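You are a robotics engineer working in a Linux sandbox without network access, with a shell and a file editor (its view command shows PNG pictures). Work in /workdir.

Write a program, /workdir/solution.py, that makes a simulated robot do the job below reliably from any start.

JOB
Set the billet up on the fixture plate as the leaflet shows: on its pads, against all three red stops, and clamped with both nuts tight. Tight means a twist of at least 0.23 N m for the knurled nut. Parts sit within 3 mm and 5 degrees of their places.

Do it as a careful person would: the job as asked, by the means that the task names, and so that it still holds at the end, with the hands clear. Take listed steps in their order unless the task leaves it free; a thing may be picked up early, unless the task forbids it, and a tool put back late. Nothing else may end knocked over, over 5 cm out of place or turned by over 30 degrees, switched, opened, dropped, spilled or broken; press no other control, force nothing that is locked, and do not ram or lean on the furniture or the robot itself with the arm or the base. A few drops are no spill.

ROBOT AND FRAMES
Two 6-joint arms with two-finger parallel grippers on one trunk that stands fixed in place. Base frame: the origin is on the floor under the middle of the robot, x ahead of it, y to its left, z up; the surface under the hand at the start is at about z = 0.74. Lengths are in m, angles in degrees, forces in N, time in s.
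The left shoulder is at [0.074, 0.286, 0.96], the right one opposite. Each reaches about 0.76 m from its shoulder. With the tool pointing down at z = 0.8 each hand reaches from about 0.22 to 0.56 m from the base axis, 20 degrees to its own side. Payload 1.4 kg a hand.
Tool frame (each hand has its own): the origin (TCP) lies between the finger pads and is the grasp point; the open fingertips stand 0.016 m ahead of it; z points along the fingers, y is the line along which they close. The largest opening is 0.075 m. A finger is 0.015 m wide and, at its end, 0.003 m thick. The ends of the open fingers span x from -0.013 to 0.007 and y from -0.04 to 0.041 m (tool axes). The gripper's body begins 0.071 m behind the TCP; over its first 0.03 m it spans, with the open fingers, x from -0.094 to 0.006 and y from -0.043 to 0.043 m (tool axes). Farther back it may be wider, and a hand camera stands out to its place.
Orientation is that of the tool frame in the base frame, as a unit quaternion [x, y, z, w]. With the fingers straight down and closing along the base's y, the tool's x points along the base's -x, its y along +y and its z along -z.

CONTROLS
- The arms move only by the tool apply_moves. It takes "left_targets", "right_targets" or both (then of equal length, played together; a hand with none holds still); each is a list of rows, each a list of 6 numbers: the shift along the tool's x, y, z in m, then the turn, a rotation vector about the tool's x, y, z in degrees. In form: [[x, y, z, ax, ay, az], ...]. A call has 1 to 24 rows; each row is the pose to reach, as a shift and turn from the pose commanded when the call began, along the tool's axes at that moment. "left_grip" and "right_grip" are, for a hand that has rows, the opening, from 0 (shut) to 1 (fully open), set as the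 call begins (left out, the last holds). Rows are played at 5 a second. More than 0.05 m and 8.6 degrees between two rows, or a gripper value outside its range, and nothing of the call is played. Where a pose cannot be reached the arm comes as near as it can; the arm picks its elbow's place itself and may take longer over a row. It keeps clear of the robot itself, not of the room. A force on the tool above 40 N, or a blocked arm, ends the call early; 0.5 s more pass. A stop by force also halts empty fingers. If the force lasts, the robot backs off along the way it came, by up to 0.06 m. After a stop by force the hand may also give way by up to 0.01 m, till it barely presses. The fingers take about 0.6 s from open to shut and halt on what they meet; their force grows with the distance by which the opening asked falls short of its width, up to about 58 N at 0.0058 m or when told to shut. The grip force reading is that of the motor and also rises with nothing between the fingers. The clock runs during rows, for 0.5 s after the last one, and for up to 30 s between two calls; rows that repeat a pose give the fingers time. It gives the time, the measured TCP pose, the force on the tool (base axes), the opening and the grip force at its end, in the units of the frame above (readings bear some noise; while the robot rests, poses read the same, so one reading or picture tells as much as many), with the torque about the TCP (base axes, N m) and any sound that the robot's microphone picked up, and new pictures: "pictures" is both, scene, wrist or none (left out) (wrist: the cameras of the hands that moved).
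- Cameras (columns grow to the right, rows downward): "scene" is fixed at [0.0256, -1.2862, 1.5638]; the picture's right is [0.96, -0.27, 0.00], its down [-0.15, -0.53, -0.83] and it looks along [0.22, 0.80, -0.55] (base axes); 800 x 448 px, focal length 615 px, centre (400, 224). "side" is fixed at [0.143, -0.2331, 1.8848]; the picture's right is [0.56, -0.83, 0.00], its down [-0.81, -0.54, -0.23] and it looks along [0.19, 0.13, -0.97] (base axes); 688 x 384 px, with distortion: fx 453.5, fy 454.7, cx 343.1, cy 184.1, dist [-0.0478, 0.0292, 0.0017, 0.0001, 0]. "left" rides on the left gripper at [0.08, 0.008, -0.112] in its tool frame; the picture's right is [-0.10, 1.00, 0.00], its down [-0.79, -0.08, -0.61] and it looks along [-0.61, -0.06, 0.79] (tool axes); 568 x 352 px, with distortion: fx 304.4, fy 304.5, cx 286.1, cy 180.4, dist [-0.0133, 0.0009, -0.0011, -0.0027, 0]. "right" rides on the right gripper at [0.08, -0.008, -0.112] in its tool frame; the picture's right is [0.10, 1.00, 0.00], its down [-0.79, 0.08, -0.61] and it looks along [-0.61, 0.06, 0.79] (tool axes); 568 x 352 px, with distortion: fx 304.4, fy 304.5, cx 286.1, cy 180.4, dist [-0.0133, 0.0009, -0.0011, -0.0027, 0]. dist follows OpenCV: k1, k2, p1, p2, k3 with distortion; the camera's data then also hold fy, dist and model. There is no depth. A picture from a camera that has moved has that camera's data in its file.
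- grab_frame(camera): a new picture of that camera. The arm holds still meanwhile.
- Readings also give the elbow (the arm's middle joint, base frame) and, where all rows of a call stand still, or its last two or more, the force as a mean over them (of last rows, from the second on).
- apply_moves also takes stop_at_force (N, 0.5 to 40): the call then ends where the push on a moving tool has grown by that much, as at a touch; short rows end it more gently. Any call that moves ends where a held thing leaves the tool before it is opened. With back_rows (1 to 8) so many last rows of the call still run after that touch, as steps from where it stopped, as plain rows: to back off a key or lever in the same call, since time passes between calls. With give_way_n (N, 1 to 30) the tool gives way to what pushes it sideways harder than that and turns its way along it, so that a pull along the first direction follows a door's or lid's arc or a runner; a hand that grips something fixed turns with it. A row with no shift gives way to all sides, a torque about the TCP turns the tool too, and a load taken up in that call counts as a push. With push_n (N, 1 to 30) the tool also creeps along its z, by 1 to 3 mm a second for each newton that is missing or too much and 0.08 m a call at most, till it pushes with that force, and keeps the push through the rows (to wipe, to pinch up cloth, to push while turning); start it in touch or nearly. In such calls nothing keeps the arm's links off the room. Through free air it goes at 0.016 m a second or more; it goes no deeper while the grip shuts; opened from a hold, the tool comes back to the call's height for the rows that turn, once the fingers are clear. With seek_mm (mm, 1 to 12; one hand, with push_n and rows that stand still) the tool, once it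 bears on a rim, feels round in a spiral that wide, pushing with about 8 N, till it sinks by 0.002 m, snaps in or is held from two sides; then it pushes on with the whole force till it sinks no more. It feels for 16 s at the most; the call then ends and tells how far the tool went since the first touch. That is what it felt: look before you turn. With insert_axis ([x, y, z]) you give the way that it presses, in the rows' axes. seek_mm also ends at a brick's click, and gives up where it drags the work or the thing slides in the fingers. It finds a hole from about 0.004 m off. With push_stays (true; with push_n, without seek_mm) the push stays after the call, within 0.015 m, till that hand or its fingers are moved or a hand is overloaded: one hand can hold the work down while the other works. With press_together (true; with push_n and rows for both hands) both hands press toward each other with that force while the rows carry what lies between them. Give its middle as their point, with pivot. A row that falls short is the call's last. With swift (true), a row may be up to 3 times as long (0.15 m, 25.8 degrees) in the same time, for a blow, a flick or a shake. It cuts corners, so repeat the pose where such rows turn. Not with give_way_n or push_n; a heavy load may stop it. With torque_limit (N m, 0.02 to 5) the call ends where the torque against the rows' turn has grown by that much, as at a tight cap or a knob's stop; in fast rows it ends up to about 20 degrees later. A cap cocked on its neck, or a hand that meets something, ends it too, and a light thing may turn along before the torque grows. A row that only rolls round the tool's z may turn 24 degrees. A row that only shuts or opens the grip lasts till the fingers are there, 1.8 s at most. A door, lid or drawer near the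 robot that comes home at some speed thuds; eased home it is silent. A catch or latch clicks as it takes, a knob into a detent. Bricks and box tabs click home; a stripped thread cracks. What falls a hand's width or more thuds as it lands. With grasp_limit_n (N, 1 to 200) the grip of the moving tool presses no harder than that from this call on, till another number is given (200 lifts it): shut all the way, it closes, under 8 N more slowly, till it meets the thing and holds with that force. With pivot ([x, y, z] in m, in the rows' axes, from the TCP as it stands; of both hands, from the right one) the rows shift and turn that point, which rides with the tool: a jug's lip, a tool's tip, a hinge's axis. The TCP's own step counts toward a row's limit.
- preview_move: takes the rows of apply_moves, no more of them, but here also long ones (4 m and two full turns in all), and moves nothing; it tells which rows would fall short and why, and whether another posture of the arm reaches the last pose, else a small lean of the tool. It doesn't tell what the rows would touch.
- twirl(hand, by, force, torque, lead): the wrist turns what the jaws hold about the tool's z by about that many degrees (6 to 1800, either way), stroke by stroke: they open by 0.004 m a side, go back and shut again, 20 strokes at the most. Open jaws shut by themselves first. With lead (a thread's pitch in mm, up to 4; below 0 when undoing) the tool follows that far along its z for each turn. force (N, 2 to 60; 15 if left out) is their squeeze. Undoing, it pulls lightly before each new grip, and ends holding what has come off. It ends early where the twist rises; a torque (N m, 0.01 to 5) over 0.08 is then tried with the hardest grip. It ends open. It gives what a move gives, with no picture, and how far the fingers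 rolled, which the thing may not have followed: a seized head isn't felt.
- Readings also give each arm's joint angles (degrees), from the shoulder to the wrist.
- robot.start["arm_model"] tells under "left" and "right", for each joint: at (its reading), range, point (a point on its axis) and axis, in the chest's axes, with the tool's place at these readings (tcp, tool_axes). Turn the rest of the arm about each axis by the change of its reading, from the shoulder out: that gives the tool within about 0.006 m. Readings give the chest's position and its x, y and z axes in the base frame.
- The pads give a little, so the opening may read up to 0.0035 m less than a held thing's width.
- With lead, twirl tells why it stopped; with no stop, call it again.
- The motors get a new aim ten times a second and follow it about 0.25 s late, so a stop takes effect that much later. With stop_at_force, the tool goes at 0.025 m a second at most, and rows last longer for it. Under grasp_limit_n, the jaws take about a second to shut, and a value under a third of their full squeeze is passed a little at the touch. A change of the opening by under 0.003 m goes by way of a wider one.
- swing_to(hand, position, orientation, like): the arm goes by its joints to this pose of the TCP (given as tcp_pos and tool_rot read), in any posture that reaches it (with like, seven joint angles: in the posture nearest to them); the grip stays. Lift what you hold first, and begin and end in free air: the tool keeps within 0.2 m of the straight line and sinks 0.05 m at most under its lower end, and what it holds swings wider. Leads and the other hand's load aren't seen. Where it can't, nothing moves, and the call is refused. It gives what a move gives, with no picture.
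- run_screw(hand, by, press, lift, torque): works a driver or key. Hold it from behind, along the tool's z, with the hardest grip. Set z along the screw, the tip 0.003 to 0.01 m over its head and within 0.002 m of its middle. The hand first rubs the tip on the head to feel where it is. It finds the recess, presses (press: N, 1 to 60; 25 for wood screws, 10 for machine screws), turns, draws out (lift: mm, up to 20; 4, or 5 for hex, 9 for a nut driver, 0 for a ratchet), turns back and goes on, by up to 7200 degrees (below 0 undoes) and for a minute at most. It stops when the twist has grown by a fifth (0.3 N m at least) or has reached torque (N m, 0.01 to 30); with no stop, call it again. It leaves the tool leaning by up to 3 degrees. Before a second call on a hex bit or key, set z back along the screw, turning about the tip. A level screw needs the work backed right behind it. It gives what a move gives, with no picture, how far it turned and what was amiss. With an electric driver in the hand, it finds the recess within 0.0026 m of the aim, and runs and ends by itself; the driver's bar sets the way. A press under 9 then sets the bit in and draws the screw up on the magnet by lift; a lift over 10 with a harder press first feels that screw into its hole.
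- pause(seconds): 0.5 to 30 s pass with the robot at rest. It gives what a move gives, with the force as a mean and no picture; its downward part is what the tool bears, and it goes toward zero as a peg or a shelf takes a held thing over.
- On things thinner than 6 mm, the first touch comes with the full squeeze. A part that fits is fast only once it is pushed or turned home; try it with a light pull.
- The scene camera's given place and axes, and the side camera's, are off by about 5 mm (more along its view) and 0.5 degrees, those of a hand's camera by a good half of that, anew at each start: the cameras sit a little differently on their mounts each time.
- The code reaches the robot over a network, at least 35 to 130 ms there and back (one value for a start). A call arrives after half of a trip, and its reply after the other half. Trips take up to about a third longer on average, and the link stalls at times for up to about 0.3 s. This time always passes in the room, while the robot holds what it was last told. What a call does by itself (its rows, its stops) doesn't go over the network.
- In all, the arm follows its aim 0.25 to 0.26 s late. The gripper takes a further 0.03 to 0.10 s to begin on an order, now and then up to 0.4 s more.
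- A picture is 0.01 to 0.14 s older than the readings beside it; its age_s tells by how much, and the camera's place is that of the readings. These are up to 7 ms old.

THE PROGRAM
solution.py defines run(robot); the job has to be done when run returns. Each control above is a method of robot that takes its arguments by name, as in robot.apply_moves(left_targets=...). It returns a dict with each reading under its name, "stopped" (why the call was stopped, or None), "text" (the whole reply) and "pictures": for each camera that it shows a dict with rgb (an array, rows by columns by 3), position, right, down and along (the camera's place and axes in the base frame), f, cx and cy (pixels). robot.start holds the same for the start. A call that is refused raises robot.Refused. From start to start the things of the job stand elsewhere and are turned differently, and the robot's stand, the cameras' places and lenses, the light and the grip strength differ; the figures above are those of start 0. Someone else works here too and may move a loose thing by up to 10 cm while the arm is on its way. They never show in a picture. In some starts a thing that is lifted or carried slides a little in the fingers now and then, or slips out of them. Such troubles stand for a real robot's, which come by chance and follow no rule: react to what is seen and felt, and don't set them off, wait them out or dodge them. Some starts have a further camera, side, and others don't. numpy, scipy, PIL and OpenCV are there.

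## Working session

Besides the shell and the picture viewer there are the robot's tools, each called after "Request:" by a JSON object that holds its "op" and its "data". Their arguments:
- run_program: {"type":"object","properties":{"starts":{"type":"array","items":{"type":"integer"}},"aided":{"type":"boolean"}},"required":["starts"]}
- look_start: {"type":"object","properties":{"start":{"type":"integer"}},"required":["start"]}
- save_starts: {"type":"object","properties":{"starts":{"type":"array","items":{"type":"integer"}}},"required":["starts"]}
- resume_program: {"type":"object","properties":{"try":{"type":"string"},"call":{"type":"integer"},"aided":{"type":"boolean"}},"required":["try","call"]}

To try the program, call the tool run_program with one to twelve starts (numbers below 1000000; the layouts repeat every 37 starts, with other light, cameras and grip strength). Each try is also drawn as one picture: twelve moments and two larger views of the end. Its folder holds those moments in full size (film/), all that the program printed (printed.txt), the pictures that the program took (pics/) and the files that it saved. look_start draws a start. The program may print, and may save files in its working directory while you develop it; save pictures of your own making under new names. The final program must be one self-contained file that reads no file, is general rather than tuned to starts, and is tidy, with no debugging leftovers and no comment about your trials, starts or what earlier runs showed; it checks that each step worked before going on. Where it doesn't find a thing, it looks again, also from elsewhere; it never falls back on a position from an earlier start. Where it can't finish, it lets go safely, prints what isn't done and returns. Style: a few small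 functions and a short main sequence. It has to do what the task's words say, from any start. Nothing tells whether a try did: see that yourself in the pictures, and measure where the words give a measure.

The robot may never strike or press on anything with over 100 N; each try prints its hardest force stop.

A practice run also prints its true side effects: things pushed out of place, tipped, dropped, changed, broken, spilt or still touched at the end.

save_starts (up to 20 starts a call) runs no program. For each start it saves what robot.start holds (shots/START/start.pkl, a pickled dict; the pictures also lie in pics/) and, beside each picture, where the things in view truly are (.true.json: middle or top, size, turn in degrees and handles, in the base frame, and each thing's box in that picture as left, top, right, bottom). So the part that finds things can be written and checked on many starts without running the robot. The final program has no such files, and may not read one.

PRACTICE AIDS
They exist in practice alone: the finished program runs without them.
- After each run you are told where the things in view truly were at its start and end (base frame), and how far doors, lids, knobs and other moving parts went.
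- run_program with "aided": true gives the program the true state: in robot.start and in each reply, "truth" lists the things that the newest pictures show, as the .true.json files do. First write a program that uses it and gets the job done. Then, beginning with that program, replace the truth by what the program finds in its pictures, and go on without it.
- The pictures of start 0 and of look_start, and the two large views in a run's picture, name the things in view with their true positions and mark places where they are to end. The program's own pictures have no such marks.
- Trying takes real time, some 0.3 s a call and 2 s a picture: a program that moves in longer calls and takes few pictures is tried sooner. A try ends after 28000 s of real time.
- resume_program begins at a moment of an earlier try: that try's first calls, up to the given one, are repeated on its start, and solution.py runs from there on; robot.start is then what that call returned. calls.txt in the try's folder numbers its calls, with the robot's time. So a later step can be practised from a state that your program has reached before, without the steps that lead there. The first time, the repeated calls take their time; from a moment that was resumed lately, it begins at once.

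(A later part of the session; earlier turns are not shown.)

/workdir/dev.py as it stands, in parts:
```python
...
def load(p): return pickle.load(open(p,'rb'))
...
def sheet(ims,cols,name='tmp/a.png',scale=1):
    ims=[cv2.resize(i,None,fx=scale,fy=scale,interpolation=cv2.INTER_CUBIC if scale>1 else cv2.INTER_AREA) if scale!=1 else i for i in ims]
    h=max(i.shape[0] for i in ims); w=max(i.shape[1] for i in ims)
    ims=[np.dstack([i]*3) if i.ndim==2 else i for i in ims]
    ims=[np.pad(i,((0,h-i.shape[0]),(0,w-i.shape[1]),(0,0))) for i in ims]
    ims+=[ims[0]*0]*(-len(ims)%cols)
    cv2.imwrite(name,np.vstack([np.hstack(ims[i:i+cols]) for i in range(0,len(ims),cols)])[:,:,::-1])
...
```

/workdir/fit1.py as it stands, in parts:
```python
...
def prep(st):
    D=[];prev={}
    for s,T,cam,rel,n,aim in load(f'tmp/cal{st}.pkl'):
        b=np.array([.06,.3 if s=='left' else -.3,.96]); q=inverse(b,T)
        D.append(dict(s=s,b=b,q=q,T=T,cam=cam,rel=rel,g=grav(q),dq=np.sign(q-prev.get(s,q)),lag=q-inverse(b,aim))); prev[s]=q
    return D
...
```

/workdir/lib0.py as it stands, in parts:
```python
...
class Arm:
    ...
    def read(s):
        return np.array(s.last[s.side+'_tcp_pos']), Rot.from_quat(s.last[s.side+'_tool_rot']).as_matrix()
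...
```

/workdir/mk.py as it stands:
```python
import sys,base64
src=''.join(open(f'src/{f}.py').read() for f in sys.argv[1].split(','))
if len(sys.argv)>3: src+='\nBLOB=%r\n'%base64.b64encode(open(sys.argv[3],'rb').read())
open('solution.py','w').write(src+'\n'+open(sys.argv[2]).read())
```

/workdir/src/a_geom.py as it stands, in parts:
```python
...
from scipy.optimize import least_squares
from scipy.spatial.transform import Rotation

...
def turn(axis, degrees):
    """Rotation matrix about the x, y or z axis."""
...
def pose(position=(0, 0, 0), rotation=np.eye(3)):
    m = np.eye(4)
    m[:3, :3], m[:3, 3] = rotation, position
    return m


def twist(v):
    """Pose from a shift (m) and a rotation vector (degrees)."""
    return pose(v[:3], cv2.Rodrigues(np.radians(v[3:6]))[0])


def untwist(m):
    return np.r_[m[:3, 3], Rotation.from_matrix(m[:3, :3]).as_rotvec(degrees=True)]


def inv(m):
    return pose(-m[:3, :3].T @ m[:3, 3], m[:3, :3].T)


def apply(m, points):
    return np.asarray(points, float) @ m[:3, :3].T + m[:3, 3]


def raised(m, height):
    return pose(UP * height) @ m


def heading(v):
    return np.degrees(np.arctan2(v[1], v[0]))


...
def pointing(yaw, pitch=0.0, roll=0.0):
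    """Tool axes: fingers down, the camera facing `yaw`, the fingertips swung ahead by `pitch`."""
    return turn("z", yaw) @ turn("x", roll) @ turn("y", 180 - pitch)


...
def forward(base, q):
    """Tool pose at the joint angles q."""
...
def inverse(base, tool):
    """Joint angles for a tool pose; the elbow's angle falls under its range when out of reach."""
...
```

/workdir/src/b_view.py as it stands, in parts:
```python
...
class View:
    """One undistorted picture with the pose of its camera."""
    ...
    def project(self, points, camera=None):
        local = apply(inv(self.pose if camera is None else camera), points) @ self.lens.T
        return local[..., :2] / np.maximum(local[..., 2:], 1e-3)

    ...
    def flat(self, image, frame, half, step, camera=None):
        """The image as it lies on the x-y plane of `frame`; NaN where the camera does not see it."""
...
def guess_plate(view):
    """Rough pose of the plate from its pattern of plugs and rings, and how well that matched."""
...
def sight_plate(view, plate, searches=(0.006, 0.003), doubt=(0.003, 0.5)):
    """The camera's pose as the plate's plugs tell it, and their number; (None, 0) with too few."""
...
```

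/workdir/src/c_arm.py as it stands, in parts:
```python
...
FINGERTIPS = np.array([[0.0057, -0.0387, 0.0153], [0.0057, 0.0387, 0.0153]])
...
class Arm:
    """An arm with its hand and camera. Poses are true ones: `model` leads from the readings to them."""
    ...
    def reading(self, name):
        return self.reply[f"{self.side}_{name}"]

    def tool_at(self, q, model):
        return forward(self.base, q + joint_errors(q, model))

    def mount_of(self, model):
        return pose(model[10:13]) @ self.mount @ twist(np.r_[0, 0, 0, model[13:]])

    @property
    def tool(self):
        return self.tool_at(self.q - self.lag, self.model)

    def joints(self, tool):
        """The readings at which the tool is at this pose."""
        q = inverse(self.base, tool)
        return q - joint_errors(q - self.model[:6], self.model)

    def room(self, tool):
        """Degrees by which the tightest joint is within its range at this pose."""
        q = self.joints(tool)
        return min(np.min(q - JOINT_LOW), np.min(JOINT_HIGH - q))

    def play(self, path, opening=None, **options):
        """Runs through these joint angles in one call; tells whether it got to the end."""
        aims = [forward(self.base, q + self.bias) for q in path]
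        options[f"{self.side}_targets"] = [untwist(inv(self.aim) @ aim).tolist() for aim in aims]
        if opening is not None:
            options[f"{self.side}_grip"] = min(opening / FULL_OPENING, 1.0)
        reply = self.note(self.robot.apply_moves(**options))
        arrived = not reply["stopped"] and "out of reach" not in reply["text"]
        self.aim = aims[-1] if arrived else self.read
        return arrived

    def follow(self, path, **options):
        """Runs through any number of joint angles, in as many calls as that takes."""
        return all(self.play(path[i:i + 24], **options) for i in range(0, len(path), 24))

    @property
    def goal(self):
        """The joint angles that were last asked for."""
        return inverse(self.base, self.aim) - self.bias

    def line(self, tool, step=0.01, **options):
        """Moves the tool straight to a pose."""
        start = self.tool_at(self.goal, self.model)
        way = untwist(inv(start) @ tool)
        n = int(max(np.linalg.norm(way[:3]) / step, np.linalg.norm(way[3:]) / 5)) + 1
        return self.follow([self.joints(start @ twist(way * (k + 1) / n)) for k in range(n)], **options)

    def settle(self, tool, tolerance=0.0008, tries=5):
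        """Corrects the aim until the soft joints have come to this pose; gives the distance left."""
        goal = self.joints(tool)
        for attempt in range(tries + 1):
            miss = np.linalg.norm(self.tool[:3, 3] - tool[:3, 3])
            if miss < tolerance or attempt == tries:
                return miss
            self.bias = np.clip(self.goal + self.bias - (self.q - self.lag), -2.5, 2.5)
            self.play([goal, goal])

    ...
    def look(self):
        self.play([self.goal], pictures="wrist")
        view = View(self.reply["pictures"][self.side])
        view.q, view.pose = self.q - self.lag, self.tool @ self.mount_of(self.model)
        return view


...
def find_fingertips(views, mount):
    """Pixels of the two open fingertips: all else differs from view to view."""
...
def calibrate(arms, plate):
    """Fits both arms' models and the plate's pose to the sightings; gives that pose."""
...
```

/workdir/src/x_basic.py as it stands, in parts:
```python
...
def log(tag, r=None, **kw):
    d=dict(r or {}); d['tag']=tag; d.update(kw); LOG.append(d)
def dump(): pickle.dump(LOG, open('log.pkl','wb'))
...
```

View /workdir/tmp/a.png

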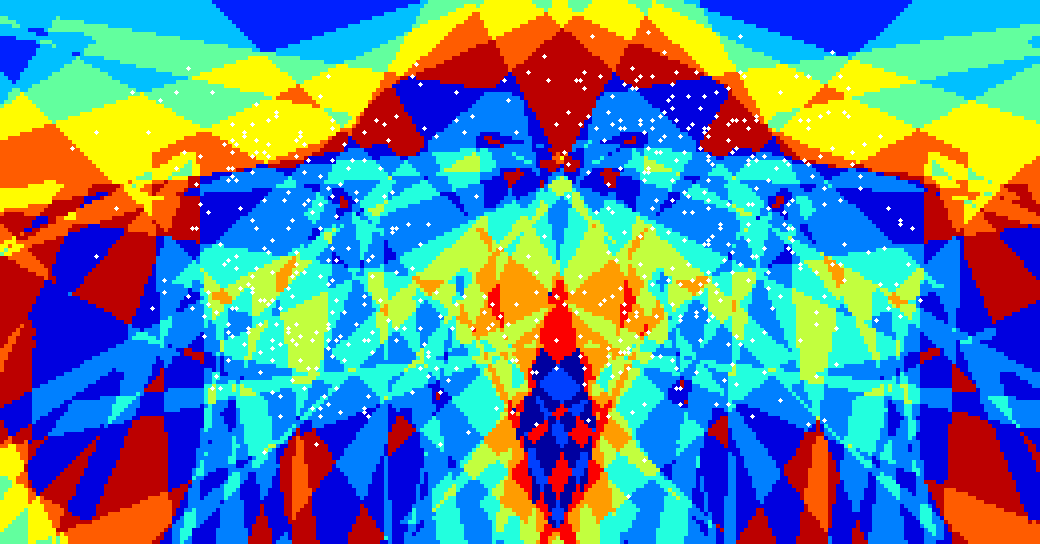

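```bash
cd /workdir && python - <<'E'
s=open('src/c_arm.py').read()
a=s.index('    def follow(self'); b=s.index('    def settle(self')
s=s[:a]+'''    @property
    def goal(self):
        """The joint angles that were last asked for."""
        return inverse(self.base, self.aim) - self.bias

    def glide(self, tools, step=0.035, **options):
        """Passes through these poses at an even pace of `step` a row."""
        path = np.array([self.goal] + [self.joints(tool) for tool in tools])
        tools = [forward(self.base, q) for q in path]
        moves = np.array([untwist(inv(a) @ b) for a, b in zip(tools, tools[1:])])
        way = np.r_[0, np.cumsum(np.maximum(np.linalg.norm(moves[:, :3], axis=1) / step, np.linalg.norm(moves[:, 3:], axis=1) / 6))]
        marks = np.linspace(0, way[-1], int(way[-1]) + 2)[1:]
        rows = np.transpose([np.interp(marks, way, joint) for joint in path.T])
        return all(self.play(rows[i:i + 24], **options) for i in range(0, len(rows), 24))

    def within_reach(self, tool):
        """The same place, with the fingers swung outward as far as the joints' ranges demand."""
        outward = turn("z", heading(tool[:3, 3] - self.base))
        for lean in range(0, 60):
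            leaning = pose(tool[:3, 3], outward @ turn("y", -lean) @ outward.T @ tool[:3, :3])
            if self.room(leaning) > 0:
                return leaning
        return tool

    def line(self, tool, step=0.01, **options):
        """Moves the tool straight to a pose."""
        start = self.tool_at(self.goal, self.model)
        way = untwist(inv(start) @ tool)
        return self.glide([self.within_reach(start @ twist(way * k)) for k in np.linspace(0, 1, 7)[1:]], step, **options)

    def arc(self, start, end):
        """The poses between two others as the joints turn evenly, never under the lower of the two."""
        first, last, floor = self.joints(start), self.joints(end), min(start[2, 3], end[2, 3])
        tools = [self.tool_at(q, self.model) for q in np.linspace(first, last, int(np.abs(last - first).max() / 4) + 2)]
        return [self.within_reach(raised(tool, max(floor - tool[2, 3], 0))) for tool in tools[1:]]

'''+s[b:]
s=s.replace("view.q, view.pose = self.q - self.lag, self.tool @ self.mount_of(self.model)\n        return view","""view.arm, view.q, view.opening = self, self.q - self.lag, self.reading("opening")
        return self.locate(view)

    def locate(self, view):
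        view.tool = self.tool_at(view.q, self.model)
        view.pose = view.tool @ self.mount_of(self.model)
        return view""")
s=s.replace("""    @property
    def goal(self):
        \"\"\"The joint angles that were last asked for.\"\"\"
        return inverse(self.base, self.aim) - self.bias

    def glide""","""    @property
    def goal(self):
        \"\"\"The joint angles that were last asked for.\"\"\"
        return inverse(self.base, self.aim) - self.bias

    def glide""")
open('src/c_arm.py','w').write(s)
E
grep -n "def " src/c_arm.py
cat > tmp/e5.py <<'E'
def polar(arm,azimuth,radius,height,pitch):
    a=-azimuth*np.sign(arm.base[1])
    return pose(arm.base*[1,1,0]+turn('z',a)@[radius,0,height],pointing(a,pitch))
def go(A,T): A.glide(A.arc(A.tool_at(A.goal,A.model),T))
RINGS=((.24,-7,(-50,-15,20,55)),(.31,4,(40,0,-40)),(.38,15,(-50,-15,20,55)),(.45,27,(35,0,-35)))
def run(robot):
    arms=[Arm(robot,s) for s in ('right','left')]; V=[]; t0=time.time()
    for A in arms: go(A,polar(A,-35,.25,1.0,10))
    for A in arms:
        for r,p,azs in RINGS:
            for az in azs:
                go(A,A.within_reach(polar(A,az,r,.97,p))); V.append(A.look()); log('survey',A.reply,side=A.side,q=V[-1].q)
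        go(A,polar(A,-35,.25,1.0,10))
    G=[guess_plate(v) for v in V]; s,P=max(G,key=lambda g:g[0]); c=P[:3,3]
    rng=np.random.default_rng(2)
    for A in arms:
        n=0
        while n<7:
            R=pointing(heading(c-A.base)+(-1)**n*rng.uniform(20,100),rng.uniform(-35,45),rng.uniform(-15,15))
            look=R@[-0.3,0,0.95]
            T=pose(c-look*rng.uniform(.19,.3)/-look[2]+R@[-0.08,0,0.112],R); p=T[:3,3]
            if A.room(T)<3 or p[2]<.9 or p[0]<.24 or apply(T,[.08,0,-.112])[0]<.18 or look[2]>-.6 or apply(T,[-.094,0,-.071])[2]<.89 or apply(T,[-.094,0,-.071])[0]>c[0]+.15: continue
            go(A,T); V.append(A.look()); log('cal',A.reply,side=A.side,q=V[-1].q); n+=1
        go(A,polar(A,-35,.25,1.0,10))
    log('start',robot.start); dump()
E
python mk.py a_geom,b_view,c_arm,x_basic,x_exp tmp/e5.py
```

```text
16:def joint_errors(q, model):
25:    def __init__(self, robot, side):
34:    def note(self, reply):
41:    def reading(self, name):
44:    def tool_at(self, q, model):
47:    def mount_of(self, model):
51:    def tool(self):
54:    def joints(self, tool):
59:    def room(self, tool):
64:    def play(self, path, opening=None, **options):
76:    def goal(self):
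80:    def glide(self, tools, step=0.035, **options):
90:    def within_reach(self, tool):
99:    def line(self, tool, step=0.01, **options):
105:    def arc(self, start, end):
111:    def settle(self, tool, tolerance=0.0008, tries=5):
121:    def grip(self, opening, **options):
125:    def look(self):
131:    def locate(self, view):
139:def find_fingertips(views, mount):
153:def calibrate(arms, plate):
158:    def misfit(x):
```

Request:
{"op": "run_program", "data": {"starts": [100,101], "aided": true}}

```text
start 100: the program ran to its end; ended at 173 s after 92 calls; force stops 0; side effects: none; picture: runs/014_start100/film.png
truly, at the start (base frame, m): rest pad middle [0.34, 0.248, 0.753], turned 92.0 degrees; rest pad middle [0.298, 0.168, 0.753], turned 85.0 degrees; rest pad middle [0.404, 0.061, 0.753], turned 49.0 degrees; stop pin middle [0.591, -0.051, 0.762], turned -27.0 degrees; stop pin middle [0.483, 0.32, 0.748], turned 167.0 degrees; stop pin middle [0.334, 0.007, 0.762], turned 111.0 degrees; heel pillar middle [0.571, 0.226, 0.769], turned 105.0 degrees; heel pillar middle [0.602, 0.03, 0.769], turned 153.0 degrees; flat billet middle [0.588, -0.164, 0.755], turned -67.0 degrees; strap clamp middle [0.306, -0.24, 0.746], turned 74.0 degrees; clamp washer middle [0.561, -0.273, 0.76], turned -77.0 degrees; strap clamp middle [0.333, -0.408, 0.746], turned 163.0 degrees; clamp washer middle [0.573, -0.328, 0.76], turned -77.0 degrees; knurled nut middle [0.47, -0.287, 0.75], turned -137.0 degrees; knurled nut middle [0.539, -0.444, 0.75], turned 51.0 degrees; locator rack middle [0.456, 0.218, 0.75], turned -98.0 degrees
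truly, at the end (base frame, m): rest pad middle [0.34, 0.248, 0.753], turned 92.0 degrees; rest pad middle [0.298, 0.168, 0.753], turned 85.0 degrees; rest pad middle [0.404, 0.061, 0.753], turned 49.0 degrees; stop pin middle [0.591, -0.051, 0.762], turned -27.0 degrees; stop pin middle [0.483, 0.32, 0.748], turned 167.0 degrees; stop pin middle [0.334, 0.007, 0.762], turned 111.0 degrees; heel pillar middle [0.571, 0.226, 0.769], turned 105.0 degrees; heel pillar middle [0.602, 0.03, 0.769], turned 153.0 degrees; flat billet middle [0.588, -0.164, 0.755], turned -67.0 degrees; strap clamp middle [0.306, -0.24, 0.746], turned 74.0 degrees; clamp washer middle [0.561, -0.273, 0.76], turned -77.0 degrees; strap clamp middle [0.333, -0.408, 0.746], turned 163.0 degrees; clamp washer middle [0.573, -0.328, 0.76], turned -77.0 degrees; knurled nut middle [0.47, -0.287, 0.75], turned -137.0 degrees; knurled nut middle [0.539, -0.444, 0.75], turned 51.0 degrees; locator rack middle [0.456, 0.218, 0.75], turned -98.0 degrees

start 101: the program ran to its end; ended at 164 s after 91 calls; force stops 0; side effects: none; picture: runs/014_start101/film.png
truly, at the start (base frame, m): rest pad middle [0.338, 0.185, 0.753], turned 68.0 degrees; rest pad middle [0.44, 0.19, 0.761], turned -90.0 degrees; rest pad middle [0.327, 0.114, 0.753], turned -1.0 degrees; stop pin middle [0.471, 0.3, 0.762], turned -108.0 degrees; stop pin middle [0.366, 0.107, 0.762], turned -30.0 degrees; stop pin middle [0.699, -0.148, 0.762], turned 55.0 degrees; heel pillar middle [0.717, 0.109, 0.769], turned -80.0 degrees; heel pillar middle [0.535, 0.097, 0.769], turned 24.0 degrees; flat billet middle [0.618, -0.137, 0.755], turned -59.0 degrees; strap clamp middle [0.427, -0.379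, 0.746], turned 15.0 degrees; clamp washer middle [0.659, -0.241, 0.76], turned -94.0 degrees; strap clamp middle [0.528, -0.506, 0.746], turned -165.0 degrees; clamp washer middle [0.654, -0.297, 0.76], turned -94.0 degrees; knurled nut middle [0.341, -0.312, 0.75], turned -32.0 degrees; knurled nut middle [0.581, -0.37, 0.75], turned -8.0 degrees; locator rack middle [0.49, 0.19, 0.75], turned -90.0 degrees
truly, at the end (base frame, m): rest pad middle [0.338, 0.185, 0.753], turned 68.0 degrees; rest pad middle [0.44, 0.19, 0.761], turned -90.0 degrees; rest pad middle [0.327, 0.114, 0.753], turned -1.0 degrees; stop pin middle [0.471, 0.3, 0.762], turned -108.0 degrees; stop pin middle [0.366, 0.107, 0.762], turned -30.0 degrees; stop pin middle [0.699, -0.148, 0.762], turned 55.0 degrees; heel pillar middle [0.717, 0.109, 0.769], turned -80.0 degrees; heel pillar middle [0.535, 0.097, 0.769], turned 24.0 degrees; flat billet middle [0.618, -0.137, 0.755], turned -59.0 degrees; strap clamp middle [0.427, -0.379, 0.746], turned 15.0 degrees; clamp washer middle [0.659, -0.241, 0.76], turned -94.0 degrees; strap clamp middle [0.528, -0.506, 0.746], turned -165.0 degrees; clamp washer middle [0.654, -0.297, 0.76], turned -94.0 degrees; knurled nut middle [0.341, -0.312, 0.75], turned -32.0 degrees; knurled nut middle [0.581, -0.37, 0.75], turned -8.0 degrees; locator rack middle [0.49, 0.19, 0.75], turned -90.0 degrees
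```

Request:
{"op": "run_program", "data": {"starts": [111,120,125,128,134,146], "aided": true}}

```text
start 111: the program ran to its end; ended at 177 s after 92 calls; force stops 0; side effects: none; picture: runs/015_start111/film.png
truly, at the start (base frame, m): rest pad middle [0.367, 0.264, 0.748], turned -175.0 degrees; rest pad middle [0.333, 0.157, 0.761], turned -91.0 degrees; rest pad middle [0.302, 0.048, 0.753], turned 120.0 degrees; stop pin middle [0.263, 0.144, 0.762], turned -88.0 degrees; stop pin middle [0.542, 0.089, 0.762], turned 56.0 degrees; stop pin middle [0.62, 0.221, 0.762], turned -27.0 degrees; heel pillar middle [0.483, -0.028, 0.769], turned -129.0 degrees; heel pillar middle [0.214, -0.019, 0.769], turned 44.0 degrees; flat billet middle [0.558, -0.233, 0.755], turned 1.0 degrees; strap clamp middle [0.324, -0.417, 0.746], turned -114.0 degrees; clamp washer middle [0.507, -0.435, 0.76], turned -89.0 degrees; strap clamp middle [0.309, -0.578, 0.746], turned 39.0 degrees; clamp washer middle [0.508, -0.491, 0.76], turned -89.0 degrees; knurled nut middle [0.504, -0.339, 0.75], turned -50.0 degrees; knurled nut middle [0.46, -0.578, 0.75], turned 76.0 degrees; locator rack middle [0.383, 0.156, 0.75], turned -91.0 degrees
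truly, at the end (base frame, m): rest pad middle [0.367, 0.264, 0.748], turned -175.0 degrees; rest pad middle [0.333, 0.157, 0.761], turned -91.0 degrees; rest pad middle [0.302, 0.048, 0.753], turned 120.0 degrees; stop pin middle [0.263, 0.144, 0.762], turned -88.0 degrees; stop pin middle [0.542, 0.089, 0.762], turned 56.0 degrees; stop pin middle [0.62, 0.221, 0.762], turned -27.0 degrees; heel pillar middle [0.483, -0.028, 0.769], turned -129.0 degrees; heel pillar middle [0.214, -0.019, 0.769], turned 44.0 degrees; flat billet middle [0.558, -0.233, 0.755], turned 1.0 degrees; strap clamp middle [0.324, -0.417, 0.746], turned -114.0 degrees; clamp washer middle [0.507, -0.435, 0.76], turned -89.0 degrees; strap clamp middle [0.309, -0.578, 0.746], turned 39.0 degrees; clamp washer middle [0.508, -0.491, 0.76], turned -89.0 degrees; knurled nut middle [0.504, -0.339, 0.75], turned -50.0 degrees; knurled nut middle [0.46, -0.578, 0.75], turned 76.0 degrees; washer stand middle [0.507, -0.463, 0.751], turned -89.0 degrees

start 120: the program ran to its end; ended at 173 s after 91 calls; force stops 0; side effects: none; picture: runs/015_start120/film.png
truly, at the start (base frame, m): rest pad middle [0.49, 0.356, 0.753], turned -4.0 degrees; rest pad middle [0.344, 0.285, 0.753], turned -128.0 degrees; rest pad middle [0.292, 0.103, 0.753], turned 155.0 degrees; stop pin middle [0.509, 0.031, 0.762], turned -32.0 degrees; stop pin middle [0.296, -0.005, 0.762], turned 151.0 degrees; stop pin middle [0.59, 0.065, 0.762], turned 44.0 degrees; heel pillar middle [0.557, 0.114, 0.769], turned -20.0 degrees; heel pillar middle [0.513, -0.092, 0.769], turned 25.0 degrees; flat billet middle [0.609, -0.029, 0.755], turned -137.0 degrees; strap clamp middle [0.324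, -0.315, 0.746], turned -108.0 degrees; clamp washer middle [0.638, -0.292, 0.76], turned -94.0 degrees; strap clamp middle [0.401, -0.398, 0.746], turned -89.0 degrees; clamp washer middle [0.635, -0.348, 0.76], turned -94.0 degrees; knurled nut middle [0.388, -0.281, 0.75], turned -84.0 degrees; knurled nut middle [0.515, -0.366, 0.75], turned -64.0 degrees; locator rack middle [0.46, 0.243, 0.75], turned -105.0 degrees
truly, at the end (base frame, m): rest pad middle [0.49, 0.356, 0.753], turned -4.0 degrees; rest pad middle [0.344, 0.285, 0.753], turned -128.0 degrees; rest pad middle [0.292, 0.103, 0.753], turned 155.0 degrees; stop pin middle [0.509, 0.031, 0.762], turned -32.0 degrees; stop pin middle [0.296, -0.005, 0.762], turned 151.0 degrees; stop pin middle [0.59, 0.065, 0.762], turned 44.0 degrees; heel pillar middle [0.557, 0.114, 0.769], turned -20.0 degrees; heel pillar middle [0.513, -0.092, 0.769], turned 25.0 degrees; flat billet middle [0.609, -0.029, 0.755], turned -137.0 degrees; strap clamp middle [0.324, -0.315, 0.746], turned -108.0 degrees; clamp washer middle [0.638, -0.292, 0.76], turned -94.0 degrees; strap clamp middle [0.401, -0.398, 0.746], turned -89.0 degrees; clamp washer middle [0.635, -0.348, 0.76], turned -94.0 degrees; knurled nut middle [0.388, -0.281, 0.75], turned -84.0 degrees; knurled nut middle [0.515, -0.366, 0.75], turned -64.0 degrees; locator rack middle [0.46, 0.243, 0.75], turned -105.0 degrees

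start 125: the program ran to its end; ended at 170 s after 92 calls; force stops 0; side effects: none; picture: runs/015_start125/film.png
truly, at the start (base frame, m): rest pad middle [0.319, 0.212, 0.759], turned -134.0 degrees; rest pad middle [0.277, 0.144, 0.753], turned -175.0 degrees; rest pad middle [0.282, 0.063, 0.753], turned 96.0 degrees; stop pin middle [0.409, 0.283, 0.762], turned 44.0 degrees; stop pin middle [0.235, 0.171, 0.762], turned 51.0 degrees; stop pin middle [0.539, 0.153, 0.762], turned -56.0 degrees; heel pillar middle [0.533, 0.024, 0.769], turned 110.0 degrees; heel pillar middle [0.385, 0.01, 0.769], turned 71.0 degrees; flat billet middle [0.493, -0.283, 0.755], turned 74.0 degrees; strap clamp middle [0.256, -0.532, 0.746], turned -37.0 degrees; clamp washer middle [0.528, -0.402, 0.76], turned -90.0 degrees; strap clamp middle [0.398, -0.445, 0.746], turned -111.0 degrees; clamp washer middle [0.527, -0.458, 0.76], turned -90.0 degrees; knurled nut middle [0.476, -0.404, 0.75], turned 90.0 degrees; knurled nut middle [0.401, -0.553, 0.75], turned -168.0 degrees; washer stand middle [0.528, -0.43, 0.751], turned -90.0 degrees
truly, at the end (base frame, m): rest pad middle [0.319, 0.212, 0.759], turned -134.0 degrees; rest pad middle [0.277, 0.144, 0.753], turned -175.0 degrees; rest pad middle [0.282, 0.063, 0.753], turned 96.0 degrees; stop pin middle [0.409, 0.283, 0.762], turned 44.0 degrees; stop pin middle [0.235, 0.171, 0.762], turned 51.0 degrees; stop pin middle [0.539, 0.153, 0.762], turned -56.0 degrees; heel pillar middle [0.533, 0.024, 0.769], turned 110.0 degrees; heel pillar middle [0.385, 0.01, 0.769], turned 71.0 degrees; flat billet middle [0.493, -0.283, 0.755], turned 74.0 degrees; strap clamp middle [0.256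, -0.532, 0.746], turned -37.0 degrees; clamp washer middle [0.528, -0.402, 0.76], turned -90.0 degrees; strap clamp middle [0.398, -0.445, 0.746], turned -111.0 degrees; clamp washer middle [0.527, -0.458, 0.76], turned -90.0 degrees; knurled nut middle [0.476, -0.404, 0.75], turned 90.0 degrees; knurled nut middle [0.401, -0.553, 0.75], turned -168.0 degrees; washer stand middle [0.528, -0.43, 0.751], turned -90.0 degrees

start 128: the program ran to its end; ended at 165 s after 90 calls; force stops 0; side effects: none; picture: runs/015_start128/film.png
truly, at the start (base frame, m): rest pad middle [0.337, 0.329, 0.753], turned 65.0 degrees; rest pad middle [0.305, 0.161, 0.753], turned -91.0 degrees; rest pad middle [0.432, 0.136, 0.761], turned -91.0 degrees; stop pin middle [0.318, 0.058, 0.762], turned -123.0 degrees; stop pin middle [0.292, -0.128, 0.762], turned 61.0 degrees; stop pin middle [0.356, 0.114, 0.762], turned 177.0 degrees; heel pillar middle [0.55, -0.089, 0.75], turned -114.0 degrees; heel pillar middle [0.585, 0.086, 0.769], turned 147.0 degrees; flat billet middle [0.601, -0.17, 0.755], turned 140.0 degrees; strap clamp middle [0.339, -0.449, 0.746], turned 21.0 degrees; clamp washer middle [0.607, -0.372, 0.76], turned -66.0 degrees; strap clamp middle [0.321, -0.363, 0.746], turned 31.0 degrees; clamp washer middle [0.629, -0.423, 0.76], turned -66.0 degrees; knurled nut middle [0.513, -0.333, 0.75], turned -59.0 degrees; knurled nut middle [0.491, -0.491, 0.75], turned 151.0 degrees; locator rack middle [0.484, 0.185, 0.75], turned -91.0 degrees
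truly, at the end (base frame, m): rest pad middle [0.337, 0.329, 0.753], turned 65.0 degrees; rest pad middle [0.305, 0.161, 0.753], turned -91.0 degrees; rest pad middle [0.432, 0.136, 0.761], turned -91.0 degrees; stop pin middle [0.318, 0.058, 0.762], turned -123.0 degrees; stop pin middle [0.292, -0.128, 0.762], turned 61.0 degrees; stop pin middle [0.356, 0.114, 0.762], turned 177.0 degrees; heel pillar middle [0.55, -0.089, 0.75], turned -114.0 degrees; heel pillar middle [0.585, 0.086, 0.769], turned 147.0 degrees; flat billet middle [0.601, -0.17, 0.755], turned 140.0 degrees; strap clamp middle [0.339, -0.449, 0.746], turned 21.0 degrees; clamp washer middle [0.607, -0.372, 0.76], turned -66.0 degrees; strap clamp middle [0.321, -0.363, 0.746], turned 31.0 degrees; clamp washer middle [0.629, -0.423, 0.76], turned -66.0 degrees; knurled nut middle [0.513, -0.333, 0.75], turned -59.0 degrees; knurled nut middle [0.491, -0.491, 0.75], turned 151.0 degrees; locator rack middle [0.484, 0.185, 0.75], turned -91.0 degrees

start 134: the program ran to its end; ended at 153 s after 90 calls; force stops 0; side effects: none; picture: runs/015_start134/film.png
truly, at the start (base frame, m): rest pad middle [0.43, 0.289, 0.753], turned 137.0 degrees; rest pad middle [0.399, 0.236, 0.753], turned -58.0 degrees; rest pad middle [0.381, 0.184, 0.753], turned 17.0 degrees; stop pin middle [0.401, 0.119, 0.762], turned 83.0 degrees; stop pin middle [0.425, -0.161, 0.762], turned 2.0 degrees; stop pin middle [0.502, 0.08, 0.762], turned -156.0 degrees; heel pillar middle [0.762, 0.086, 0.769], turned 72.0 degrees; heel pillar middle [0.387, -0.104, 0.769], turned -116.0 degrees; flat billet middle [0.651, -0.076, 0.755], turned -53.0 degrees; strap clamp middle [0.521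, -0.439, 0.746], turned 145.0 degrees; clamp washer middle [0.664, -0.236, 0.76], turned -109.0 degrees; strap clamp middle [0.416, -0.381, 0.746], turned 115.0 degrees; clamp washer middle [0.645, -0.289, 0.76], turned -109.0 degrees; knurled nut middle [0.53, -0.281, 0.75], turned 162.0 degrees; knurled nut middle [0.515, -0.358, 0.75], turned -31.0 degrees; locator rack middle [0.54, 0.19, 0.75], turned -90.0 degrees
truly, at the end (base frame, m): rest pad middle [0.43, 0.289, 0.753], turned 137.0 degrees; rest pad middle [0.399, 0.236, 0.753], turned -58.0 degrees; rest pad middle [0.381, 0.184, 0.753], turned 17.0 degrees; stop pin middle [0.401, 0.119, 0.762], turned 83.0 degrees; stop pin middle [0.425, -0.161, 0.762], turned 2.0 degrees; stop pin middle [0.502, 0.08, 0.762], turned -156.0 degrees; heel pillar middle [0.762, 0.086, 0.769], turned 72.0 degrees; heel pillar middle [0.387, -0.104, 0.769], turned -116.0 degrees; flat billet middle [0.651, -0.076, 0.755], turned -53.0 degrees; strap clamp middle [0.521, -0.439, 0.746], turned 145.0 degrees; clamp washer middle [0.664, -0.236, 0.76], turned -109.0 degrees; strap clamp middle [0.416, -0.381, 0.746], turned 115.0 degrees; clamp washer middle [0.645, -0.289, 0.76], turned -109.0 degrees; knurled nut middle [0.53, -0.281, 0.75], turned 162.0 degrees; knurled nut middle [0.515, -0.358, 0.75], turned -31.0 degrees; locator rack middle [0.54, 0.19, 0.75], turned -90.0 degrees

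start 146: the program ran to its end; ended at 168 s after 91 calls; force stops 0; side effects: none; picture: runs/015_start146/film.png
truly, at the start (base frame, m): rest pad middle [0.323, 0.383, 0.753], turned -176.0 degrees; rest pad middle [0.306, 0.106, 0.753], turned 169.0 degrees; rest pad middle [0.41, 0.166, 0.753], turned 30.0 degrees; stop pin middle [0.294, 0.22, 0.762], turned -70.0 degrees; stop pin middle [0.496, 0.195, 0.762], turned -16.0 degrees; stop pin middle [0.6, 0.219, 0.762], turned -167.0 degrees; heel pillar middle [0.542, 0.396, 0.769], turned -139.0 degrees; heel pillar middle [0.353, 0.27, 0.75], turned -93.0 degrees; flat billet middle [0.578, 0.063, 0.755], turned 93.0 degrees; strap clamp middle [0.312, -0.154, 0.746], turned 69.0 degrees; clamp washer middle [0.548, -0.326, 0.76], turned -122.0 degrees; strap clamp middle [0.384, -0.206, 0.746], turned 84.0 degrees; clamp washer middle [0.519, -0.374, 0.76], turned -122.0 degrees; knurled nut middle [0.476, -0.184, 0.75], turned -59.0 degrees; knurled nut middle [0.379, -0.288, 0.75], turned 17.0 degrees; locator rack middle [0.458, 0.295, 0.75], turned -92.0 degrees
truly, at the end (base frame, m): rest pad middle [0.323, 0.383, 0.753], turned -176.0 degrees; rest pad middle [0.306, 0.106, 0.753], turned 169.0 degrees; rest pad middle [0.41, 0.166, 0.753], turned 30.0 degrees; stop pin middle [0.294, 0.22, 0.762], turned -70.0 degrees; stop pin middle [0.496, 0.195, 0.762], turned -16.0 degrees; stop pin middle [0.6, 0.219, 0.762], turned -167.0 degrees; heel pillar middle [0.542, 0.396, 0.769], turned -139.0 degrees; heel pillar middle [0.353, 0.27, 0.75], turned -93.0 degrees; flat billet middle [0.578, 0.063, 0.755], turned 93.0 degrees; strap clamp middle [0.312, -0.154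, 0.746], turned 69.0 degrees; clamp washer middle [0.548, -0.326, 0.76], turned -122.0 degrees; strap clamp middle [0.384, -0.206, 0.746], turned 84.0 degrees; clamp washer middle [0.519, -0.374, 0.76], turned -122.0 degrees; knurled nut middle [0.476, -0.184, 0.75], turned -59.0 degrees; knurled nut middle [0.379, -0.288, 0.75], turned 17.0 degrees; locator rack middle [0.458, 0.295, 0.75], turned -92.0 degrees
```

```bash
cd /workdir
cat > prep.py <<'E'
import sys,time,pickle,glob
for f in ('a_geom','b_view','c_arm'): exec(open(f'src/{f}.py').read())
from dev import load,sheet
np.set_printoptions(precision=2,suppress=True,linewidth=220)
STARTS=(100,101,111,120,125,128,134,146)
def survey(st,cal=True):
    L=load(glob.glob(f'runs/01[45]_start{st}/log.pkl')[0])
    class Rb: start=L[-1]
    arms=[Arm(Rb,s) for s in ('right','left')]; V=[]; truth={}
    for l in L[:-1]:
        A=arms[l['side']=='left']; v=View(l['pictures'][A.side]); v.arm,v.q,v.opening,v.tag=A,l['q'],.075,l['tag']; V.append(A.locate(v))
        for t in l['truth']: truth[t['name'],tuple(t['centre'])]=t
    if cal:
        M,P=load(f'tmp/sv{st}.pkl')
        for A,m in zip(arms,M): A.model=m
        for v in V: v.arm.locate(v)
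        return arms,V,P,list(truth.values())
    return arms,V,list(truth.values())
if __name__=='__main__':
  for st in STARTS:
    arms,V,truth=survey(st,False); t=time.time(); G=[]
    for v in V:
        s,P=guess_plate(v); G.append((s,P))
        if s>25:
            cam,k=sight_plate(v,P,(.008,.006,.003),(.03,6))
            if cam is not None and k>=20: v.arm.sightings.append((v,inv(P)@cam))
    for A in arms: A.tips=find_fingertips([v for v in V if v.arm is A],A.mount)
    t1=time.time(); P=calibrate(arms,max(G,key=lambda g:g[0])[1])
    piv=pose([0,0,.14])
    print(st,P[:2,3]*1000,round(heading(P[:,0]),2),round(t1-t),round(time.time()-t1),' '.join(f'{g[0]:.0f}' for g in G))
    for A in arms:
        E=np.array([untwist(inv(P@s@piv)@A.locate(v).pose@piv) for v,s in A.sightings])*[1e3,1e3,1e3,1,1,1]
        print('  ',len(E),np.median(np.abs(E),0)*1.48,np.abs(E).max(0),'tip',np.abs(V[0 if A is arms[0] else 14].project(FINGERTIPS,A.mount_of(A.model))-A.tips).max().round(2),A.model[6:10],A.model[10:13]*1000)
    pickle.dump(([A.model for A in arms],P),open(f'tmp/sv{st}.pkl','wb'))
E
python prep.py
```

```text
100 [417.04 -94.3 ] 0.77 10 2 11 31 43 38 42 37 9 0 12 33 17 15 17 0 6 16 16 33 44 21 7 0 5 37 46 32 1 0 38 38 38 32 33 44 37 45 30 43 32 42 31 44
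   13 [0.68 0.6  0.42 0.21 0.23 0.14] [1.12 1.24 1.81 0.49 0.72 0.51] tip 0.38 [ 0.26  0.3   1.   -0.18] [-0.21 -2.05  0.09]
   12 [0.44 0.72 0.39 0.03 0.07 0.09] [1.24 1.27 0.71 0.14 0.14 0.31] tip 0.28 [ 0.45  0.29  0.74 -0.15] [ 1.48 -2.54 -0.76]
101 [ 467.33 -117.73] -2.21 8 1 13 46 46 25 37 45 13 0 16 43 27 16 17 18 6 23 19 19 36 20 13 0 12 32 36 28 2 0 42 36 43 48 41 27 40 28 31 34 25 36 23 37
   13 [0.92 0.48 0.59 0.14 0.09 0.15] [1.18 0.9  1.19 0.36 0.35 0.44] tip 0.49 [ 0.32  0.32  1.15 -0.25] [0.26 0.94 1.62]
   10 [0.79 1.18 0.38 0.1  0.12 0.09] [3.6  1.29 0.79 0.12 0.16 0.38] tip 0.66 [ 0.54  0.25  0.57 -0.25] [-1.2   1.28  1.74]
111 [ 368.69 -151.26] -0.2 8 1 14 42 43 41 35 39 12 0 9 22 19 17 14 3 13 17 25 35 21 17 1 0 17 24 45 28 16 0 43 41 42 34 41 42 40 43 33 46 35 44 34 28
   12 [0.37 0.59 0.6  0.15 0.22 0.16] [1.29 1.22 2.28 0.55 0.72 0.64] tip 0.37 [ 0.26  0.31  0.9  -0.04] [ 2.64  0.66 -1.92]
   10 [0.74 0.7  1.07 0.04 0.07 0.19] [1.32 2.31 1.69 0.32 0.24 0.3 ] tip 0.8 [ 0.19  0.3   0.88 -0.07] [0.12 2.91 1.62]
120 [414.24 -57.14] -1.41 8 1 15 19 22 18 42 44 15 0 14 44 36 16 5 4 12 16 17 20 46 20 5 0 6 35 44 19 17 0 42 43 44 45 36 46 41 46 31 27 31 35 30 46
   11 [0.65 0.88 0.62 0.13 0.09 0.06] [0.91 1.12 1.3  0.38 0.33 0.4 ] tip 0.13 [ 0.28  0.31  0.79 -0.22] [ 2.17  1.11 -0.71]
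   10 [0.69 0.92 0.46 0.08 0.07 0.17] [1.72 2.8  0.98 0.3  0.33 0.27] tip 0.33 [ 0.3   0.27  0.74 -0.23] [-1.99  0.17  3.63]
125 [ 374.17 -148.02] 0.14 8 1 11 21 26 31 28 20 11 0 15 18 18 19 16 3 16 18 22 34 17 11 2 0 17 28 43 27 6 0 23 28 26 36 23 36 23 38 37 38 36 34 36 30
   7 [0.48 0.84 0.46 0.21 0.11 0.08] [0.8  1.04 0.65 0.32 0.28 0.25] tip 0.45 [ 0.26  0.3   0.82 -0.06] [ 4.87  1.41 -3.39]
   11 [0.8  1.51 0.47 0.14 0.1  0.13] [0.92 3.34 1.23 0.2  0.25 0.28] tip 0.49 [ 0.43  0.32  0.85 -0.22] [-3.3  -2.49  0.83]
128 [ 423.66 -101.03] -0.18 8 1 12 22 26 26 27 20 11 0 9 20 23 14 7 2 5 16 22 18 39 12 1 0 6 32 41 22 2 0 20 26 21 35 21 35 21 41 34 37 36 39 36 35
   6 [0.57 0.55 0.44 0.19 0.12 0.09] [1.08 1.06 0.74 0.27 0.2  0.1 ] tip 0.29 [ 0.35  0.3   0.86 -0.19] [-2.08 -1.27  0.4 ]
   10 [0.7  1.45 0.67 0.07 0.11 0.14] [1.08 2.95 1.35 0.42 0.36 0.3 ] tip 0.26 [ 0.32  0.31  0.82 -0.24] [-3.35  0.56  1.12]
134 [ 517.52 -105.1 ] -0.55 8 1 12 43 48 21 28 39 14 0 16 46 28 18 7 1 11 20 20 18 48 27 10 0 5 47 34 47 5 0 38 37 33 42 37 44 40 46 35 46 36 49 42 46
   13 [0.57 0.83 0.29 0.16 0.11 0.11] [0.87 1.1  1.47 0.32 0.57 0.55] tip 0.22 [0.17 0.33 0.97 0.02] [-7.12  0.57  2.03]
   12 [0.62 0.65 0.61 0.14 0.07 0.13] [1.23 1.27 1.6  0.33 0.2  0.62] tip 0.22 [ 0.38  0.29  0.69 -0.15] [-2.4  -2.87  4.09]
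146 [408.61  -2.22] -0.74 6 1 7 10 20 21 28 17 6 0 6 26 27 22 2 0 6 20 19 16 43 34 4 0 17 37 31 15 16 0 28 25 33 32 30 33 32 38 38 31 36 32 38 38
   8 [0.69 0.69 0.91 0.05 0.06 0.1 ] [0.99 1.39 1.15 0.32 0.35 0.15] tip 0.22 [ 0.3   0.32  0.68 -0.19] [ 3.46  1.4  -4.54]
   11 [0.28 0.94 0.3  0.09 0.13 0.07] [0.66 0.94 0.71 0.16 0.22 0.26] tip 0.33 [ 0.37  0.28  0.74 -0.31] [ 2.34  0.07 -2.86]
```

```bash
cd /workdir && cat > src/d_shapes.py <<'E'


# ---------------------------------------------------------------- shapes

class Solid:
    """A convex body (corners in mm): its bounding planes, and points along its edges with the faces that meet there."""

    def __init__(self, corners):
        hull = ConvexHull(np.array(corners) / 1000)
        self.corners, self.planes = hull.points[hull.vertices], np.unique(hull.equations.round(6), axis=0)
        edges = []
        for i, j in zip(np.repeat(np.arange(hull.nsimplex), 3), hull.neighbors.ravel()):
            normals = hull.equations[[i, j], :3]
            if i < j and normals[0] @ normals[1] < 0.9999:
                a, b = hull.points[np.intersect1d(hull.simplices[i], hull.simplices[j])]
                n = max(round(np.linalg.norm(b - a) / 0.003), 1)
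                edges += [[a + (b - a) * (k + 0.5) / n, (b - a) / n, *normals] for k in range(n)]
        self.edges = np.array(edges)

    def distance(self, points):
        """About how far the points lie outside the body."""
        return np.max(points @ self.planes[:, :3].T + self.planes[:, 3], axis=-1)

    def hides(self, points, eye, margin):
        """Which points the body, grown by the margin, hides from the eye."""
        depth, rate = points @ self.planes[:, :3].T + self.planes[:, 3] - margin, (eye - points) @ self.planes[:, :3].T + 1e-12
        crossing = -depth / rate
        return np.where(rate < 0, crossing, 0).max(axis=1, initial=0) < np.where(rate > 0, crossing, 1).min(axis=1)


def rod(diameter, low, high, stretch=0):
    """An upright cylinder, or a slot if stretched along x."""
    angles = np.radians(np.arange(7.5, 360, 15))
    return Solid([[diameter / 2 * np.cos(a) + np.sign(np.cos(a)) * stretch / 2, diameter / 2 * np.sin(a), z] for a in angles for z in (low, high)])


def block(xs, ys, zs):
    return Solid(list(itertools.product(xs, ys, zs)))


FINGER_SIDE = [(6.5, 16, 3), (-4.5, 14, 3), (-21.5, -8, 7), (7, -12, 7.5)], [(-21.5, -8, 7), (7, -12, 7.5), (-47.5, -46, 22), (-70, -62, 25), (9, -62, 25)]
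FINGERS = {side: [Solid([(x, side * y, z) for x, z, thick in part for y in (0, thick)]) for part in FINGER_SIDE] for side in (-1, 1)}
PALM = [block((-94, 10), (-50, 50), (-165, -68)), block((-70, 9), (-62, 62), (-85, -60))]
CAMERA = block((58, 100), (-24, 24), (-140, -98))


def hand_solids(opening):
    """The hand's bodies, each with its shift in the tool frame."""
    return [(solid, np.array([0, side * opening / 2, 0])) for side in FINGERS for solid in FINGERS[side]] + [(solid, np.zeros(3)) for solid in PALM]


def hand_mask(view):
    """0 where the hand covers the picture, else 1."""
    mask = np.ones(view.light.shape, np.uint8)
    for solid, shift in hand_solids(view.opening):
        corners = np.maximum(solid.corners + shift, [-1, -1, -0.1])
        cv2.fillConvexPoly(mask, cv2.convexHull(view.project(apply(view.tool, corners)).astype(np.int32)), 0)
    return cv2.erode(mask, np.ones((9, 9), np.uint8))
E
sed -i 's/^from scipy.spatial.transform/from scipy.spatial import ConvexHull\nfrom scipy.spatial.transform/' src/a_geom.py
sed -i "s/('a_geom','b_view','c_arm')/('a_geom','b_view','c_arm','d_shapes')/" prep.py
cat > tmp/m1.py <<'E'
from prep import *
ims=[];M=[]
for st in (111,128,146,120):
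    arms,V,P,T=survey(st); Z=[]
    for v in V:
        m=hand_mask(v)
        if v is V[2] or v is V[20]:
            im=v.rgb.copy(); cv2.drawContours(im,cv2.findContours(m,1,1)[0],-1,(255,0,0),1); M.append(im)
        f=v.rgb.astype(np.float32); f[m==0]=np.nan
        Z.append(np.dstack([v.flat(np.ascontiguousarray(f[...,c]),pose([.52,-.08,.76]),(.39,.6),.0015) for c in range(3)]))
    ims.append(np.nan_to_num(np.nanmedian(Z,0)).astype(np.uint8))
sheet(ims,2); sheet(M[:6],3,'tmp/b.png')
E
python - < tmp/m1.py 2>&1 | tail -3
```

```text
<stdin>:11: RuntimeWarning: All-NaN slice encountered
```

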